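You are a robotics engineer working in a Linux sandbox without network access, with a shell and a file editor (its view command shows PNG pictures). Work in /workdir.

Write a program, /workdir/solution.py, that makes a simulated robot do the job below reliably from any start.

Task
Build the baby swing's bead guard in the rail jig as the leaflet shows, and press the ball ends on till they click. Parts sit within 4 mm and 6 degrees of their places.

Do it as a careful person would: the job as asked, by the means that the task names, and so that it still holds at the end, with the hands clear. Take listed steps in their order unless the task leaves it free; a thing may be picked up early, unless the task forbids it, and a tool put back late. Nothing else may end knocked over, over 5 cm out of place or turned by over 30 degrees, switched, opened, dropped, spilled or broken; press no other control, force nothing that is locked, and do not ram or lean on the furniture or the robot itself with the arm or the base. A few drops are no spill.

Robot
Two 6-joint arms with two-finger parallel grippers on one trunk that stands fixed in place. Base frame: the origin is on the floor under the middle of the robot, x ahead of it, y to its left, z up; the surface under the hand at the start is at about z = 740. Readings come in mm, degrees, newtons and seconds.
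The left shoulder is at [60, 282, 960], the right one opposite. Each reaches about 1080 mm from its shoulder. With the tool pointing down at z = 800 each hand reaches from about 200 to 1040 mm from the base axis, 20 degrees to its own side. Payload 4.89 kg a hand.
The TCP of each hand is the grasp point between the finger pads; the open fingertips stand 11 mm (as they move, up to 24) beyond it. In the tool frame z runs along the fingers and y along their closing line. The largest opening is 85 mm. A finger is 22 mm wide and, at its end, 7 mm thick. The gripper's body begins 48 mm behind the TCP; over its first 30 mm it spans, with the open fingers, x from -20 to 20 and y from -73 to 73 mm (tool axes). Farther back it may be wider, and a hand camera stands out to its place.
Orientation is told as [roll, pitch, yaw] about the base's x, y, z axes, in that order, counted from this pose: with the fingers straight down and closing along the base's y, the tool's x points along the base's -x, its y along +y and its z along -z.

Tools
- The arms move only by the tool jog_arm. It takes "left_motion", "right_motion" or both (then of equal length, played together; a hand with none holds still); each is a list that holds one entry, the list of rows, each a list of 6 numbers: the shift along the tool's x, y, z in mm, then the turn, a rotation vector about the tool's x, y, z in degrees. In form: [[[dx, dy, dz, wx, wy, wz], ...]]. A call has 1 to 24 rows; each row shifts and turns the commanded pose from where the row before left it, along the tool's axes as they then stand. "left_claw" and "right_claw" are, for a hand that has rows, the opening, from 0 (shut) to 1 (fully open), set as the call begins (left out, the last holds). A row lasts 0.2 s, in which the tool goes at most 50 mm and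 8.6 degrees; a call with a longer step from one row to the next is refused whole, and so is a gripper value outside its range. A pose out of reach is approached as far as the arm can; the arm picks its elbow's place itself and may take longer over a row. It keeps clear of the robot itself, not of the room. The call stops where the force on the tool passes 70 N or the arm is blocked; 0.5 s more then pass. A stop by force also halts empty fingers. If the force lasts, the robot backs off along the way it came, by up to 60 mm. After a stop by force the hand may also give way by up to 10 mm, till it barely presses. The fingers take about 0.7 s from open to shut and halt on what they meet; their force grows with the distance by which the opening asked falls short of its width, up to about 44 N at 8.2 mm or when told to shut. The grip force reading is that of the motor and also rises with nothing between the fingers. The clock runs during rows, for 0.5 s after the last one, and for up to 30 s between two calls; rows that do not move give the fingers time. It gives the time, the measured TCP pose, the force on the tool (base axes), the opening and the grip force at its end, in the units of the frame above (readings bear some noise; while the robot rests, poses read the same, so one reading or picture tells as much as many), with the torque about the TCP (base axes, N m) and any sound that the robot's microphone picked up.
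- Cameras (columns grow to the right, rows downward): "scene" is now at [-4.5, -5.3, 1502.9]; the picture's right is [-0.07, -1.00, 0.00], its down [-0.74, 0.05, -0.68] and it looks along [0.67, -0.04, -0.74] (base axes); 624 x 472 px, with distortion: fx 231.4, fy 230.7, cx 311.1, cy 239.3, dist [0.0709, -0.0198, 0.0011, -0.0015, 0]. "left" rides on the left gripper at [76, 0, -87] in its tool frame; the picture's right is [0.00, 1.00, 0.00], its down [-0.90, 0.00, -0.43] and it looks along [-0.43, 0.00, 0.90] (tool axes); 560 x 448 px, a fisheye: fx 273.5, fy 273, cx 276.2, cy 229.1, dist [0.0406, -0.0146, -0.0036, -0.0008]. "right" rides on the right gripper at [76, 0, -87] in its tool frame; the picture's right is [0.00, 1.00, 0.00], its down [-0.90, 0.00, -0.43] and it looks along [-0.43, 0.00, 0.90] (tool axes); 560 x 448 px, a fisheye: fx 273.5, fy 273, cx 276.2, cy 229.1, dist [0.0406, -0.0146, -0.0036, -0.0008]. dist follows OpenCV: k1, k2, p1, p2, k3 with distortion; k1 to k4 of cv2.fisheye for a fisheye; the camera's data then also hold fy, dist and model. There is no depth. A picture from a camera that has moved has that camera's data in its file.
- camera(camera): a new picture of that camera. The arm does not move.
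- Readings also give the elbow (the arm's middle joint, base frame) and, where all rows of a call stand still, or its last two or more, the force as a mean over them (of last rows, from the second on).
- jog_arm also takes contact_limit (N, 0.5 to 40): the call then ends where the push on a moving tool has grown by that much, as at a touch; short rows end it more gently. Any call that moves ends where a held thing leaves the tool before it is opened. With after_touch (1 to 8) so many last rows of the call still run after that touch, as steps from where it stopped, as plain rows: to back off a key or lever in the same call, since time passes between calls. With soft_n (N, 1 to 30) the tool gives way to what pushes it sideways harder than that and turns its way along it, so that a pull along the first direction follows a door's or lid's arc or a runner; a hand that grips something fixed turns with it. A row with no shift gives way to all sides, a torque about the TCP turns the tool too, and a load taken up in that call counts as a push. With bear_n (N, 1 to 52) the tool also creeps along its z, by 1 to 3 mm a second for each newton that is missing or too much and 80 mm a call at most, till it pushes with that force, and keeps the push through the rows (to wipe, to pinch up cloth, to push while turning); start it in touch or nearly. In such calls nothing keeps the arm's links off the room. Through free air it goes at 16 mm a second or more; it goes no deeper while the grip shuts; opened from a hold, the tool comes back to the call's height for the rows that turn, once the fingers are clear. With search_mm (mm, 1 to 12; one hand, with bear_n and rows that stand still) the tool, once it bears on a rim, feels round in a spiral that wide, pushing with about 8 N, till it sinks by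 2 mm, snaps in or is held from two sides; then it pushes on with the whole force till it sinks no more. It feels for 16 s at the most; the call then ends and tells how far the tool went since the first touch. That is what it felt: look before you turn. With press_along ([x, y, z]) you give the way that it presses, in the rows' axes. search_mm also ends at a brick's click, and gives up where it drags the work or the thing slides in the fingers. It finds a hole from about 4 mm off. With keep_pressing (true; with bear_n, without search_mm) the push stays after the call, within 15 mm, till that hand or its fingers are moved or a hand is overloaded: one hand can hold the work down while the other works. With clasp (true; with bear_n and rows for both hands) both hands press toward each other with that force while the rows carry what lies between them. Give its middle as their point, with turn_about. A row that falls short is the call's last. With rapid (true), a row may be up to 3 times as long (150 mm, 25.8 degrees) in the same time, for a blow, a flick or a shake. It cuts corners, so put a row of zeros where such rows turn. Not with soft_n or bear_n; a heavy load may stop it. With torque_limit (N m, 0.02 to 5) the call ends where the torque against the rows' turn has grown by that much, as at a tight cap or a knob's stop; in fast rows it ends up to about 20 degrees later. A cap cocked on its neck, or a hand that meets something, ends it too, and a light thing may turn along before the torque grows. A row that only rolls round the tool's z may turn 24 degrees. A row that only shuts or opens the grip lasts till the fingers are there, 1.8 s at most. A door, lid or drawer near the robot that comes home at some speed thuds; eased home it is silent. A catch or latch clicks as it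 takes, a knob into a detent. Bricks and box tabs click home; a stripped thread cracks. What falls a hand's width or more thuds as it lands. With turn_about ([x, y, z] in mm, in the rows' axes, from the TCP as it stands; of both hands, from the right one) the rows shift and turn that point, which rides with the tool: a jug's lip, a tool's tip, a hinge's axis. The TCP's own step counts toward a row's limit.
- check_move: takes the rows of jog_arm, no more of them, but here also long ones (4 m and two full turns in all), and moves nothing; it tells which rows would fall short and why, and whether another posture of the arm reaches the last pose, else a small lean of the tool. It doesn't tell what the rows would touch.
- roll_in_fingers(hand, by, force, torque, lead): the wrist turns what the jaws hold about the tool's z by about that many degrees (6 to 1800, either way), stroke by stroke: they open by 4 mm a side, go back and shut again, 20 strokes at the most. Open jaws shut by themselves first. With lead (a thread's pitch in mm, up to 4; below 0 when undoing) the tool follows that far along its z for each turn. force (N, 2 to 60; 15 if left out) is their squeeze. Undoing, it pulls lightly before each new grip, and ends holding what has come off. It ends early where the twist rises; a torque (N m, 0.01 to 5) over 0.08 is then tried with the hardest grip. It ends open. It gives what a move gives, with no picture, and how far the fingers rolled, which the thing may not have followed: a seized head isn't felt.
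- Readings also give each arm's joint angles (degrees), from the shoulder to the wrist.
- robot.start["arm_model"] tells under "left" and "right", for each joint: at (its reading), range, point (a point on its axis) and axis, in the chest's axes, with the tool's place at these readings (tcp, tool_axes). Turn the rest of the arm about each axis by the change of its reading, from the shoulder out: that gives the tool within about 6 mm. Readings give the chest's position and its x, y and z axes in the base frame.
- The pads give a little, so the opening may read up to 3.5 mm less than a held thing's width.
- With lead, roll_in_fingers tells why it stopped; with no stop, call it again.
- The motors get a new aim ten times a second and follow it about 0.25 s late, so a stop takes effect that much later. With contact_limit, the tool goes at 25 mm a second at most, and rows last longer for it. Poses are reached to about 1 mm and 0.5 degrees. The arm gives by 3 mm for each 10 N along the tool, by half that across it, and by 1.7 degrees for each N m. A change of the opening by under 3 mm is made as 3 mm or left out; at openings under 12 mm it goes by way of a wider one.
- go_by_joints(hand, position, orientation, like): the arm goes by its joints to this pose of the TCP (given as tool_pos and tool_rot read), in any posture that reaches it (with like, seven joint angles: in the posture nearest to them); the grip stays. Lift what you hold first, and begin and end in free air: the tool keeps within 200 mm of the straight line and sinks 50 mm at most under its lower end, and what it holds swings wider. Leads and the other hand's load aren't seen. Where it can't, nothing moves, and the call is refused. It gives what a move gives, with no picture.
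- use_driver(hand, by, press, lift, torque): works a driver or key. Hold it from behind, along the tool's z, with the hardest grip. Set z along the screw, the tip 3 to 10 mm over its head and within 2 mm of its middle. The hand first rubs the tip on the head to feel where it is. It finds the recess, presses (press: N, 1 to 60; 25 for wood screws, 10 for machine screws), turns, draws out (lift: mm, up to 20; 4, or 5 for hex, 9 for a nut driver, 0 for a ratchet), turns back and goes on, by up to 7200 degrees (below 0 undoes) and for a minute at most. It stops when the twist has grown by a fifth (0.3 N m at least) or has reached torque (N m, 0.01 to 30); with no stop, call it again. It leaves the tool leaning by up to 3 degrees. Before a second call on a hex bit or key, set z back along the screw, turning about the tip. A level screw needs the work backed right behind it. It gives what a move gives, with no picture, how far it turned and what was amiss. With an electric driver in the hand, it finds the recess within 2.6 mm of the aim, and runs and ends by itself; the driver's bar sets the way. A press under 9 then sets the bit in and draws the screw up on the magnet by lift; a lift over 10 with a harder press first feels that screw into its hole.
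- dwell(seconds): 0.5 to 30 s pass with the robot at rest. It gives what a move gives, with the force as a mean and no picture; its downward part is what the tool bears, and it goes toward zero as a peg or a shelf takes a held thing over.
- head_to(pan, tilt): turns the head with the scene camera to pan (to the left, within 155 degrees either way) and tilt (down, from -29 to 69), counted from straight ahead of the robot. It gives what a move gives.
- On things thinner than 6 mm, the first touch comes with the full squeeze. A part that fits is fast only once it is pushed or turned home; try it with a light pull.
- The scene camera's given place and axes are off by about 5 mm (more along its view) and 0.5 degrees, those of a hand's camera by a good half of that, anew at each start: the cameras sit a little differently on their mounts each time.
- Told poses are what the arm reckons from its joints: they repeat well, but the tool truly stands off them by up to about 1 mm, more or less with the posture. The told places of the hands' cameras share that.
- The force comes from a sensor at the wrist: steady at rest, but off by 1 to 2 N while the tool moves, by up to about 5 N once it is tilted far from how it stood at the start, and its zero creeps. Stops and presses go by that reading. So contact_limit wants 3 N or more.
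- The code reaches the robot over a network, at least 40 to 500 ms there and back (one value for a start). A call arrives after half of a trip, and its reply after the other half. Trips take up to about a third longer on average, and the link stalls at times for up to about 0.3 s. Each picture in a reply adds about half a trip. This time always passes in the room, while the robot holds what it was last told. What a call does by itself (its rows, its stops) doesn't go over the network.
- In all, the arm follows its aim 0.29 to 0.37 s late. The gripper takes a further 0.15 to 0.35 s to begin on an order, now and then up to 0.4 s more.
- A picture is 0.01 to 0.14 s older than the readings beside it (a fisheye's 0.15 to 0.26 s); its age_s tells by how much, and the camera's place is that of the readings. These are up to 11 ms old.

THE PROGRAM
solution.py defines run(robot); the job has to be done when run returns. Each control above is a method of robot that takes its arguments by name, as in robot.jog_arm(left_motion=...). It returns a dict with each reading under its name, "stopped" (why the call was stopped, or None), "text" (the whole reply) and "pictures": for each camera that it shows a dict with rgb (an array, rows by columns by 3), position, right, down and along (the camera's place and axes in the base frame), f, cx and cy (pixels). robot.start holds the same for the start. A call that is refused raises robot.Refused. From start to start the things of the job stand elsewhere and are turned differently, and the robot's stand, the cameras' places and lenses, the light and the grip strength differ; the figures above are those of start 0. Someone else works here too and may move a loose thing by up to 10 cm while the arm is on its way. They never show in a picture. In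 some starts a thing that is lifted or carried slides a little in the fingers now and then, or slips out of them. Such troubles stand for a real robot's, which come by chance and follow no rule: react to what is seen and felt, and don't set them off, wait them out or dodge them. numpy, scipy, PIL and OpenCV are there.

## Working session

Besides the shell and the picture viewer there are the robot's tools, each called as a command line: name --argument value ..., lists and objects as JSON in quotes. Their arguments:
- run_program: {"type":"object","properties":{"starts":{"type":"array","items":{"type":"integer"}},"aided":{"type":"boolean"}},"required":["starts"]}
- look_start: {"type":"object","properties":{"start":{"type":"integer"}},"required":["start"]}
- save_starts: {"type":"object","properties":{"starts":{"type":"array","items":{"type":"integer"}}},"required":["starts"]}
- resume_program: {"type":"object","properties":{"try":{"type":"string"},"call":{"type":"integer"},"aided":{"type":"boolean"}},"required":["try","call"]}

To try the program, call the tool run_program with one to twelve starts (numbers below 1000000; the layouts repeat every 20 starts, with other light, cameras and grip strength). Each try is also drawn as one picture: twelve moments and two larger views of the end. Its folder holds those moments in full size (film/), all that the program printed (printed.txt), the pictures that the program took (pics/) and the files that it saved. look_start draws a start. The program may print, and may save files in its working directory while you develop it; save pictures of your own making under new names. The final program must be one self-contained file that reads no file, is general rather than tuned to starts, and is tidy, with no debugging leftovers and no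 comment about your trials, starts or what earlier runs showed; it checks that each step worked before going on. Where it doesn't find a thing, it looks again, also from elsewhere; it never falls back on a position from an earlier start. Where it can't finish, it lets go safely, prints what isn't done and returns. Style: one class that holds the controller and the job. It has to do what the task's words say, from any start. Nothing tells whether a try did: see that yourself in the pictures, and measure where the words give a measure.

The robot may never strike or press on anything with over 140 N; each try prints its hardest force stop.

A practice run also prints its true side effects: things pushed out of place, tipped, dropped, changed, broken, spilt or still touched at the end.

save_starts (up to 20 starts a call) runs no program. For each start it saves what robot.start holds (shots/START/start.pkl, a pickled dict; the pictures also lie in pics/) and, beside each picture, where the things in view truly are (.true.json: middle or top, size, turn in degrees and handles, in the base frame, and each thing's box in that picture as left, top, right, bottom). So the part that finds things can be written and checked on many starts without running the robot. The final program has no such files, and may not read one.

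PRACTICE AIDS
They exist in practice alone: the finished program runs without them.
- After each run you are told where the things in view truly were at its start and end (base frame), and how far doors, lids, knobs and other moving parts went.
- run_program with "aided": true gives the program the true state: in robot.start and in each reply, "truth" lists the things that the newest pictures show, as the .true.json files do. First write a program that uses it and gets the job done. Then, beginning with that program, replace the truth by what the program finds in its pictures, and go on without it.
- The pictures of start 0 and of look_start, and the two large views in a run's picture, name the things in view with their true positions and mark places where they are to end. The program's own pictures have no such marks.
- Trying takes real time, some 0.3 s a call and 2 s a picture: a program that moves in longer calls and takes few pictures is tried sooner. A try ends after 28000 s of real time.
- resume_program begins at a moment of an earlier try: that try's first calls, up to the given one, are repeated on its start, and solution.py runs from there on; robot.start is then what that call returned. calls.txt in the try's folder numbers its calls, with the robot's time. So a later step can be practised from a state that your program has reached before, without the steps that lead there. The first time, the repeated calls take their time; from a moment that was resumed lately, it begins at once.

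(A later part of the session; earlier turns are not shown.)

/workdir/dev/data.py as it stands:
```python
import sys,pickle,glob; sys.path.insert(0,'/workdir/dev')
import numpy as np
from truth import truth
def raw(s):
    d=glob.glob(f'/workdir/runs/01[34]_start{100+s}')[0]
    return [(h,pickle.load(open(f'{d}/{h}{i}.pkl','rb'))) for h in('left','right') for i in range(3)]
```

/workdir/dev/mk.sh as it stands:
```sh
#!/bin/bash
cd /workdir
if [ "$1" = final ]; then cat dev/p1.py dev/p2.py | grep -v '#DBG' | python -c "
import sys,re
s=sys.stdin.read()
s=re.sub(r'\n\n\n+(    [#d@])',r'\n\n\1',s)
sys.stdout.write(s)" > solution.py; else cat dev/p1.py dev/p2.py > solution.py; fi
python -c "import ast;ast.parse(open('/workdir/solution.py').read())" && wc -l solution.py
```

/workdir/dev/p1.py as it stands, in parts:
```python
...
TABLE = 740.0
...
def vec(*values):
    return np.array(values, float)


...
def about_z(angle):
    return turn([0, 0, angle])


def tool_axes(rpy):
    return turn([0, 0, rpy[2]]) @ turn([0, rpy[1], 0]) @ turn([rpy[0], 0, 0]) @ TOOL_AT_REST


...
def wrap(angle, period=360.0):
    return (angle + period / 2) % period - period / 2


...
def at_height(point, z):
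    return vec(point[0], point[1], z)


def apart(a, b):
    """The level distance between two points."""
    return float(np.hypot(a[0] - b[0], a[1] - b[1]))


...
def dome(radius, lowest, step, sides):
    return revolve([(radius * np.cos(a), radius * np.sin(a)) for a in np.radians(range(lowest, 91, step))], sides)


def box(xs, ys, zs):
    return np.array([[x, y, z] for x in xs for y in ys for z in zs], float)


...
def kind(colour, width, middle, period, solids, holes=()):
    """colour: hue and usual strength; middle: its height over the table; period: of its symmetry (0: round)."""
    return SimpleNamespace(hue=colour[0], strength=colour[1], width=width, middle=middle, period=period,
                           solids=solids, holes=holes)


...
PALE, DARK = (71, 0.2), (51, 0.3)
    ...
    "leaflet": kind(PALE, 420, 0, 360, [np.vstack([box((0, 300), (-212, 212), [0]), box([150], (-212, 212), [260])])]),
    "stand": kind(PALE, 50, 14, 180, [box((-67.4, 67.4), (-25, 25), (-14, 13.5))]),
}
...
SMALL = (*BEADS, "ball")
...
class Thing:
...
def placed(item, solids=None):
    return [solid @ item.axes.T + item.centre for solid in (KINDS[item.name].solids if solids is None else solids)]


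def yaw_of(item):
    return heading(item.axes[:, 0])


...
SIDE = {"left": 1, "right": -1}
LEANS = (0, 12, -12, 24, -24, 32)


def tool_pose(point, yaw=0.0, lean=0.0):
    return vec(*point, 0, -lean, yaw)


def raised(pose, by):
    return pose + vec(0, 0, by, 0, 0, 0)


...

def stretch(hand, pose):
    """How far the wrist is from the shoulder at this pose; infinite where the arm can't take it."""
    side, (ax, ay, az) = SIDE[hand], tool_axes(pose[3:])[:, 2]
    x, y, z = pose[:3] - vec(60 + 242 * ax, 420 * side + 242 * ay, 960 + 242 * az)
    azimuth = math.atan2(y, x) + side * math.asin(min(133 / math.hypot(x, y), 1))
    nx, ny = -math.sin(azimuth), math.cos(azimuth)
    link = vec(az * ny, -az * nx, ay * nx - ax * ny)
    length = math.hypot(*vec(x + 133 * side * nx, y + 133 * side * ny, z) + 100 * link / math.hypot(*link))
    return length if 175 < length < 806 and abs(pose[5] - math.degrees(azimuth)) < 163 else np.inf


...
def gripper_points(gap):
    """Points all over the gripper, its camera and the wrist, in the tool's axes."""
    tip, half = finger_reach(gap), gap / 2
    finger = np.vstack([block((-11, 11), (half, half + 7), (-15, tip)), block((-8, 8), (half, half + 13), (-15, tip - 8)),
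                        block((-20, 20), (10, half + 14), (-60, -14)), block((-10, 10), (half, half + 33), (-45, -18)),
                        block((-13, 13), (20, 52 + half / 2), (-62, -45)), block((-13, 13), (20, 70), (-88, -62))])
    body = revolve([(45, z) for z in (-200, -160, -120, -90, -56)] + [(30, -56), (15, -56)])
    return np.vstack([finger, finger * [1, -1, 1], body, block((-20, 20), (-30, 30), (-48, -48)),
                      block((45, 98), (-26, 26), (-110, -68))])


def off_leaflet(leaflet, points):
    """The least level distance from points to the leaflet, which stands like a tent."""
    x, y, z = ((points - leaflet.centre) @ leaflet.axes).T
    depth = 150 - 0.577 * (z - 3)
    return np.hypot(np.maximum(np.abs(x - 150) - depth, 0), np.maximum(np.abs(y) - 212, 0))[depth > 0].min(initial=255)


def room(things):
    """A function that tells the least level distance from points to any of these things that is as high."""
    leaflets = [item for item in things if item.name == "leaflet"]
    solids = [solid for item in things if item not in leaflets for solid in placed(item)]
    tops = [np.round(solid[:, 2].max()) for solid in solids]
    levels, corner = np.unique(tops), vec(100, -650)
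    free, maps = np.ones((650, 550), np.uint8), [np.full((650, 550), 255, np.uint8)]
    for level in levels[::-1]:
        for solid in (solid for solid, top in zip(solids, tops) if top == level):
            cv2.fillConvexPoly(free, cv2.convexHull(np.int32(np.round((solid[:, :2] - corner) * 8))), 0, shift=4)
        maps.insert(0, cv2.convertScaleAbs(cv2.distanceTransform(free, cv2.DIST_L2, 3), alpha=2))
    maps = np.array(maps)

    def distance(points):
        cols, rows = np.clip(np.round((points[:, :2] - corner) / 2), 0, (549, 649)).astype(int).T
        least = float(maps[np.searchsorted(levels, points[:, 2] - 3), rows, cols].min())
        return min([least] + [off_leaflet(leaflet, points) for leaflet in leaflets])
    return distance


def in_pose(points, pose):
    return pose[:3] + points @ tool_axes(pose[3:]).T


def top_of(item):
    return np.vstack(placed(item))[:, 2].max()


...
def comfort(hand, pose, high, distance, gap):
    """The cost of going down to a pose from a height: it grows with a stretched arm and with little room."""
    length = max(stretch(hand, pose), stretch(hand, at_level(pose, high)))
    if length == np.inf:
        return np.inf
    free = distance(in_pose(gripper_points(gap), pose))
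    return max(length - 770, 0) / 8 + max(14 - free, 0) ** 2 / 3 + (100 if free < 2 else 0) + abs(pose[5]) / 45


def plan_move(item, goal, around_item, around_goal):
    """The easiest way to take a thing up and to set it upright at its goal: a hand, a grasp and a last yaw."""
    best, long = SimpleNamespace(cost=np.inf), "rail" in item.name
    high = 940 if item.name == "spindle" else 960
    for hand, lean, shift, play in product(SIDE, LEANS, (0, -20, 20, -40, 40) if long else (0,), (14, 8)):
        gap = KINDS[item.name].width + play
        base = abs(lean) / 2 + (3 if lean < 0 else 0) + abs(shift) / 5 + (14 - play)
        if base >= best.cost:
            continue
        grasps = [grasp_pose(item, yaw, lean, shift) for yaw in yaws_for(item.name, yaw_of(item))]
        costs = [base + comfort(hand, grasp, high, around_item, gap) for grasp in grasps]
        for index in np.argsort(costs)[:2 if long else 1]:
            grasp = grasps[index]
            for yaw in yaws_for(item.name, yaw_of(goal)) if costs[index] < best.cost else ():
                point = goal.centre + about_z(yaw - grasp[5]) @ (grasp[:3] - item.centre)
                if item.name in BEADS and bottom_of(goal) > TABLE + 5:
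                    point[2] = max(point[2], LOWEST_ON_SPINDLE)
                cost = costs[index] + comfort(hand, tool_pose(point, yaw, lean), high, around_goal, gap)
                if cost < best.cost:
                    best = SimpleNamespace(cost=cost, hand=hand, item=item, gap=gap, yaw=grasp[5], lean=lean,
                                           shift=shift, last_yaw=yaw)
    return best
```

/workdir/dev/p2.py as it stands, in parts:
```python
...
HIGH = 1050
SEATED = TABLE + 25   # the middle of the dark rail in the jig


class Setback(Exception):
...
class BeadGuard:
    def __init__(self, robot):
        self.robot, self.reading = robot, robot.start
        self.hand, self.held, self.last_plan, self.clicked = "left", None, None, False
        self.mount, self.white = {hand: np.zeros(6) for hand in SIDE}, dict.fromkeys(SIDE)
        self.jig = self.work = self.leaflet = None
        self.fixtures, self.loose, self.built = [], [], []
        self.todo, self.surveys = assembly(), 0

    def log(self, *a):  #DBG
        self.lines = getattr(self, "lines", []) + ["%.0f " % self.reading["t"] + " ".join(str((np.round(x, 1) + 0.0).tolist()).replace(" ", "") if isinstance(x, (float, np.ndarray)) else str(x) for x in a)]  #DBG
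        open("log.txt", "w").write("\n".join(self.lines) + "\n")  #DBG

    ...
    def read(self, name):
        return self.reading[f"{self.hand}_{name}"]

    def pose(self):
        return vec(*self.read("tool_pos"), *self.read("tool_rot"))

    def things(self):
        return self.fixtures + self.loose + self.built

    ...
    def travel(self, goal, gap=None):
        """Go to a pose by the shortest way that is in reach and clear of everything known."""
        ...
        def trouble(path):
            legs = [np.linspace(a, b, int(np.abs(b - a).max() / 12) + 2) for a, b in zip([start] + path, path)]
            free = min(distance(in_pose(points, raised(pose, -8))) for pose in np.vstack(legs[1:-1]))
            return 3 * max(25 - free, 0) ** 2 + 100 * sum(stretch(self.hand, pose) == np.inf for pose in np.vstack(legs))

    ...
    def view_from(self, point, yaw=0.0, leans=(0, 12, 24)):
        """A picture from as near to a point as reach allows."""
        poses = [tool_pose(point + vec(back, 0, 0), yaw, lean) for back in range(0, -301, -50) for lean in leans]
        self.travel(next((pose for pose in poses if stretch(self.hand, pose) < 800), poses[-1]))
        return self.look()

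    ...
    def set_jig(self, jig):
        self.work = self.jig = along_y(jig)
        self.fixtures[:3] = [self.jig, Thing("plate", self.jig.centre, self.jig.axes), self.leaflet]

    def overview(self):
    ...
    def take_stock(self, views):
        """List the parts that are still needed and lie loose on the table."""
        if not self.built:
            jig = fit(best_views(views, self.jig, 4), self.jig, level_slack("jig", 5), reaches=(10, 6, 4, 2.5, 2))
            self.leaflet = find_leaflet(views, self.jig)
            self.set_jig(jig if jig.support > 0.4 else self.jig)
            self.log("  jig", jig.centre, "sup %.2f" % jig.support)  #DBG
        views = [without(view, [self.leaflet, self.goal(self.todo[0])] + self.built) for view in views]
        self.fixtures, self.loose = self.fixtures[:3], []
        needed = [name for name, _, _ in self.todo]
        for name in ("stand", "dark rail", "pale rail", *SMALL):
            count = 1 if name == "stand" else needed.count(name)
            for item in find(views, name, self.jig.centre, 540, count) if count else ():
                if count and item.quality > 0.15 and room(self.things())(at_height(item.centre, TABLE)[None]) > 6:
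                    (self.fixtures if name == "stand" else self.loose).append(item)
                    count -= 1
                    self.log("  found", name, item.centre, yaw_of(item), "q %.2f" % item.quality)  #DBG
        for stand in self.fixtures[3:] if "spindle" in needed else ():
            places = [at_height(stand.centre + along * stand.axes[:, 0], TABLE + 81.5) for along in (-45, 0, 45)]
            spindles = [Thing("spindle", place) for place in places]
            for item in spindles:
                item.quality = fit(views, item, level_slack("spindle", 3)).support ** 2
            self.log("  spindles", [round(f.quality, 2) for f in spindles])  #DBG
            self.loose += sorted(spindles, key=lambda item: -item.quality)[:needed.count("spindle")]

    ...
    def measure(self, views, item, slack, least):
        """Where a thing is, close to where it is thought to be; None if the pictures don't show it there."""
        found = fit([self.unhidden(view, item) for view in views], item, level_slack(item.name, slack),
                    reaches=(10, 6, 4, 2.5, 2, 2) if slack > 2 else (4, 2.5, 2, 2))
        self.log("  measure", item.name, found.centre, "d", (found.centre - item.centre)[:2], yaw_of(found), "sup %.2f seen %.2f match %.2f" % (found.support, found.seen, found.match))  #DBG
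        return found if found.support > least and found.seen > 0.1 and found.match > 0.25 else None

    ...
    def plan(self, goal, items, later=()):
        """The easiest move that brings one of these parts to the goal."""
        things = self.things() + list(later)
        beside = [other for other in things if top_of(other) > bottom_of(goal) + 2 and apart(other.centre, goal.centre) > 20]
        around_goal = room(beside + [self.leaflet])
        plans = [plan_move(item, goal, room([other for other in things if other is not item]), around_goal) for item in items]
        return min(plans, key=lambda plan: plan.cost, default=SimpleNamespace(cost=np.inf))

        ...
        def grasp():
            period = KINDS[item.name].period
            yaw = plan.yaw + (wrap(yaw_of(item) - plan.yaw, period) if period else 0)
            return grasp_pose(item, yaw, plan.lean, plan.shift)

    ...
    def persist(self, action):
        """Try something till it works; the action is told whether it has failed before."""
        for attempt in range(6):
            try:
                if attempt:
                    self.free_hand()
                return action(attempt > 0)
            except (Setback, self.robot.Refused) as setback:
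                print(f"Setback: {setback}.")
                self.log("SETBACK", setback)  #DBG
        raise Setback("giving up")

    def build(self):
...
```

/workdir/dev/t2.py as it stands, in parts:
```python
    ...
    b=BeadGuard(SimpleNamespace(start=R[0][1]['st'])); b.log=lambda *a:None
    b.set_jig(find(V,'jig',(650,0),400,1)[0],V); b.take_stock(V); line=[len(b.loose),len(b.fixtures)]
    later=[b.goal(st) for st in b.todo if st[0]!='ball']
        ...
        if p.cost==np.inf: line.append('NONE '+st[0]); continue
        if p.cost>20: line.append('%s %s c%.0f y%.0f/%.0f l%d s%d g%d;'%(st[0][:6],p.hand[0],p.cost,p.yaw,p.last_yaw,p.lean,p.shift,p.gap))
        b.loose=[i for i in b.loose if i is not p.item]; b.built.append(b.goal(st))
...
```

```bash
cd /workdir; python - <<'E'
s=open('dev/p1.py').read()
def rep(a,b):
    global s
    assert s.count(a)==1,(s.count(a),a)
    s=s.replace(a,b)
rep('''    "stand": kind(''','''    "wall": kind(PALE, 0, 0, 360, [box((0, 100), (-900, 900), (0, 900))]),
    "stand": kind(''')
rep('''def stretch(hand, pose):
    """How far the wrist is from the shoulder at this pose; infinite where the arm can't take it."""
    side, (ax, ay, az) = SIDE[hand], tool_axes(pose[3:])[:, 2]
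    x, y, z = pose[:3] - vec(60 + 242 * ax, 420 * side + 242 * ay, 960 + 242 * az)
    azimuth = math.atan2(y, x) + side * math.asin(min(133 / math.hypot(x, y), 1))
    nx, ny = -math.sin(azimuth), math.cos(azimuth)
    link = vec(az * ny, -az * nx, ay * nx - ax * ny)
    length = math.hypot(*vec(x + 133 * side * nx, y + 133 * side * ny, z) + 100 * link / math.hypot(*link))
    return length if 175 < length < 806 and abs(pose[5] - math.degrees(azimuth)) < 163 else np.inf
''','''def wrist(hand, pose):
    """The wrist's middle as seen from the shoulder, the ways of its two links and the arm's azimuth."""
    side, (ax, ay, az) = SIDE[hand], tool_axes(pose[3:])[:, 2]
    x, y, z = pose[:3] - vec(242 * ax, 242 * ay, 242 * az) - SHOULDER[hand]
    azimuth = math.atan2(y, x) + side * math.asin(min(133 / math.hypot(x, y), 1))
    nx, ny = -math.sin(azimuth), math.cos(azimuth)
    back = vec(az * ny, -az * nx, ay * nx - ax * ny)
    return vec(x, y, z), back / math.hypot(*back), vec(side * nx, side * ny, 0), math.degrees(azimuth)


def stretch(hand, pose):
    """How far the forearm's end is from the shoulder at this pose; infinite where the arm can't take it."""
    middle, back, out, azimuth = wrist(hand, pose)
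    length = math.hypot(*middle + 100 * back + 133 * out)
    return length if 175 < length < 806 and abs(pose[5] - azimuth) < 163 else np.inf
''')
rep('''LEANS = (0, 12, -12, 24, -24, 32)
''','''SHOULDER = {hand: vec(60, 420 * side, 960) for hand, side in SIDE.items()}
LEANS = (0, 12, -12, 24, -24, 32)
JOINT = dome(44, -90, 30, 8)
''')
rep('''    """Points all over the gripper, its camera and the wrist, in the tool's axes."""''','''    """Points all over the gripper and its camera, in the tool's axes."""''')
rep('''for z in (-200, -160, -120, -90, -56)]''','''for z in (-290, -245, -200, -160, -120, -90, -56)]''')
rep('''def room(things):
    """A function that tells the least level distance from points to any of these things that is as high."""
    leaflets = [item for item in things if item.name == "leaflet"]
    solids = [solid for item in things if item not in leaflets for solid in placed(item)]
''','''def off_wall(wall, points):
    """The least distance from points to the wall; those that would rise into the window sill have less room."""
    return ((wall.centre - points) @ wall.axes[:, 0] - 40 * (points[:, 2] > TABLE + 190)).min()


def room(things):
    """A function that tells the least level distance from points to any of these things that is as high."""
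    rules = {"leaflet": off_leaflet, "wall": off_wall}
    solids = [solid for item in things if item.name not in rules for solid in placed(item)]
''')
rep('''        return min([least] + [off_leaflet(leaflet, points) for leaflet in leaflets])''','''        return min([least] + [rules[item.name](item, points) for item in things if item.name in rules])''')
rep('''def top_of(item):''','''def arm_points(hand, pose, tool):
    """Points all over the wrist, and those of the tool, at a pose."""
    middle, back, out, _ = wrist(hand, pose)
    joints = SHOULDER[hand] + middle + np.array([(60, 0), (130, 0), (100, 60), (100, 120), (100, 165)]) @ [back, out]
    return np.vstack([in_pose(tool, pose), (joints[:, None] + JOINT).reshape(-1, 3)])


def top_of(item):''')
rep('''distance(in_pose(gripper_points(gap), pose))''','''distance(arm_points(hand, pose, gripper_points(gap)))''')
rep('''def plan_move(item, goal, around_item, around_goal):
    """The easiest way to take a thing up and to set it upright at its goal: a hand, a grasp and a last yaw."""
    best, long = SimpleNamespace(cost=np.inf), "rail" in item.name
''','''def plan_move(item, goal, around_item, around_goal, failed):
    """The easiest way to take a thing up and to set it upright at its goal, unlike the plans that failed on it."""
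    best, long = SimpleNamespace(cost=np.inf), "rail" in item.name
    failed = [plan for plan in failed if apart(plan.item.centre, item.centre) < 8]
''')
rep('''        base = abs(lean) / 2 + (3 if lean < 0 else 0) + abs(shift) / 5 + (14 - play)
''','''        base = abs(lean) / 2 + (3 if lean < 0 else 0) + abs(shift) / 5 + (14 - play)
        base += sum(10 + 10 * ((hand, lean, shift) == (plan.hand, plan.lean, plan.shift)) for plan in failed)
''')
rep('''        costs = [base + comfort(hand, grasp, high, around_item, gap) for grasp in grasps]
''','''        costs = [base + comfort(hand, grasp, high, around_item, gap)
                 + sum(15 for plan in failed if abs(wrap(grasp[5] - plan.yaw, 180)) < 40) for grasp in grasps]
''')
open('dev/p1.py','w').write(s)

s=open('dev/p2.py').read()
rep('''        self.fixtures, self.loose, self.built = [], [], []
''','''        self.fixtures, self.loose, self.built, self.failed = [], [], [], []
''')
rep('''min(distance(in_pose(points, raised(pose, -8))) for pose''','''min(distance(arm_points(self.hand, raised(pose, -8), points)) for pose''')
rep('''        """A picture from as near to a point as reach allows."""
        poses = [tool_pose(point + vec(back, 0, 0), yaw, lean) for back in range(0, -301, -50) for lean in leans]
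        self.travel(next((pose for pose in poses if stretch(self.hand, pose) < 800), poses[-1]))
''','''        """A picture from as near to a point as reach and room allow."""
        poses = [tool_pose(point + vec(back, 0, 0), yaw, lean) for back in range(0, -301, -50) for lean in leans]
        distance = room(self.things())
        self.travel(next((pose for pose in poses if stretch(self.hand, pose) < 800
                          and distance(arm_points(self.hand, pose, gripper_points(85))) > 10), raised(poses[-1], 50)))
''')
rep('''        self.fixtures[:3] = [self.jig, Thing("plate", self.jig.centre, self.jig.axes), self.leaflet]
''','''        ahead = about_z(yaw_of(self.jig) - 90)
        wall = Thing("wall", at_height(jig.centre + BENCH_BEHIND_JIG * ahead[:, 0], TABLE), ahead)
        self.fixtures = [self.jig, Thing("plate", self.jig.centre, self.jig.axes), self.leaflet, wall]
''')
rep('''SEATED = TABLE + 25   # the middle of the dark rail in the jig
''','''SEATED = TABLE + 25   # the middle of the dark rail in the jig
BENCH_BEHIND_JIG = 370   # the jig is screwed to the bench, and the bench stands against the wall
''')
rep('''        self.fixtures, self.loose = self.fixtures[:3], []
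        needed = [name for name, _, _ in self.todo]
        for name in ("stand", "dark rail", "pale rail", *SMALL):
            count = 1 if name == "stand" else needed.count(name)
''','''        self.loose, needed = [], ["stand"] + [name for name, _, _ in self.todo]
        for name in ("stand", "dark rail", "pale rail", *SMALL):
            count = needed.count(name)
''')
rep('''                    (self.fixtures if name == "stand" else self.loose).append(item)
''','''                    self.loose.append(item)
''')
rep('''        for stand in self.fixtures[3:] if "spindle" in needed else ():''','''        for stand in [item for item in self.loose if item.name == "stand" and "spindle" in needed]:''')
rep('''found.support > least and found.seen > 0.1 and found.match > 0.25 else None''','''found.support > least and found.seen > 0.1 and found.match > max(0.16 / found.support, 0.25) else None''')
rep('''        around_goal = room(beside + [self.leaflet])
        plans = [plan_move(item, goal, room([other for other in things if other is not item]), around_goal) for item in items]
''','''        plans = [plan_move(item, goal, room([other for other in things if other is not item]), room(beside), self.failed)
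                 for item in items]
''')
rep('''                self.log("SETBACK", setback)  #DBG
''','''                self.log("SETBACK", setback)  #DBG
                self.failed += [self.last_plan] if self.last_plan else []
''')
open('dev/p2.py','w').write(s)
E
dev/mk.sh; sed -i "s/b.set_jig(find(V,'jig',(650,0),400,1)\[0\],V)/j=find(V,'jig',(650,0),400,1)[0]; b.leaflet=find_leaflet(V,j); b.set_jig(j)/; s/if p.cost>20:/if p.cost>11:/" dev/t2.py; (python dev/t2.py 0 1 2 3 4 5 6 7 8 9 > /tmp/a.txt 2>&1 & python dev/t2.py 10 11 12 13 14 15 16 17 18 19 > /tmp/b.txt 2>&1; wait); cat /tmp/a.txt /tmp/b.txt
```

```text
1172 solution.py
0 21 4 dark r l c16 y87/89 l0 s0 g44; pale r r c12 y-88/89 l0 s-20 g44; 6s
1 21 4 pale r l c16 y88/90 l0 s0 g44; 5s
2 21 4 5s
3 21 4 5s
4 21 4 6s
5 21 4 5s
6 21 4 MOVE plain barrel 21 165 red cu l c17 y-76/0 l24 s0 g40; blue b r c14 y0/0 l24 s0 g43; pale r l c22 y-89/-90 l0 s20 g38; 6s
7 21 4 5s
8 21 4 5s
9 21 4 red cu l c19 y-58/-0 l32 s0 g40; 5s
10 21 4 5s
11 21 4 MOVE blue barrel 27 165 5s
12 21 4 pale r l c12 y82/-90 l0 s40 g44; 5s
13 21 4 5s
14 21 4 pale r l c17 y-90/-90 l12 s20 g44; 5s
15 21 4 pale r l c12 y86/90 l0 s40 g44; 5s
16 21 4 pale r l c17 y88/-90 l0 s0 g38; 5s
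17 21 4 5s
18 21 4 pale r r c14 y99/90 l12 s0 g44; 6s
19 21 4 pale r l c18 y-92/-88 l12 s40 g44; 5s
```

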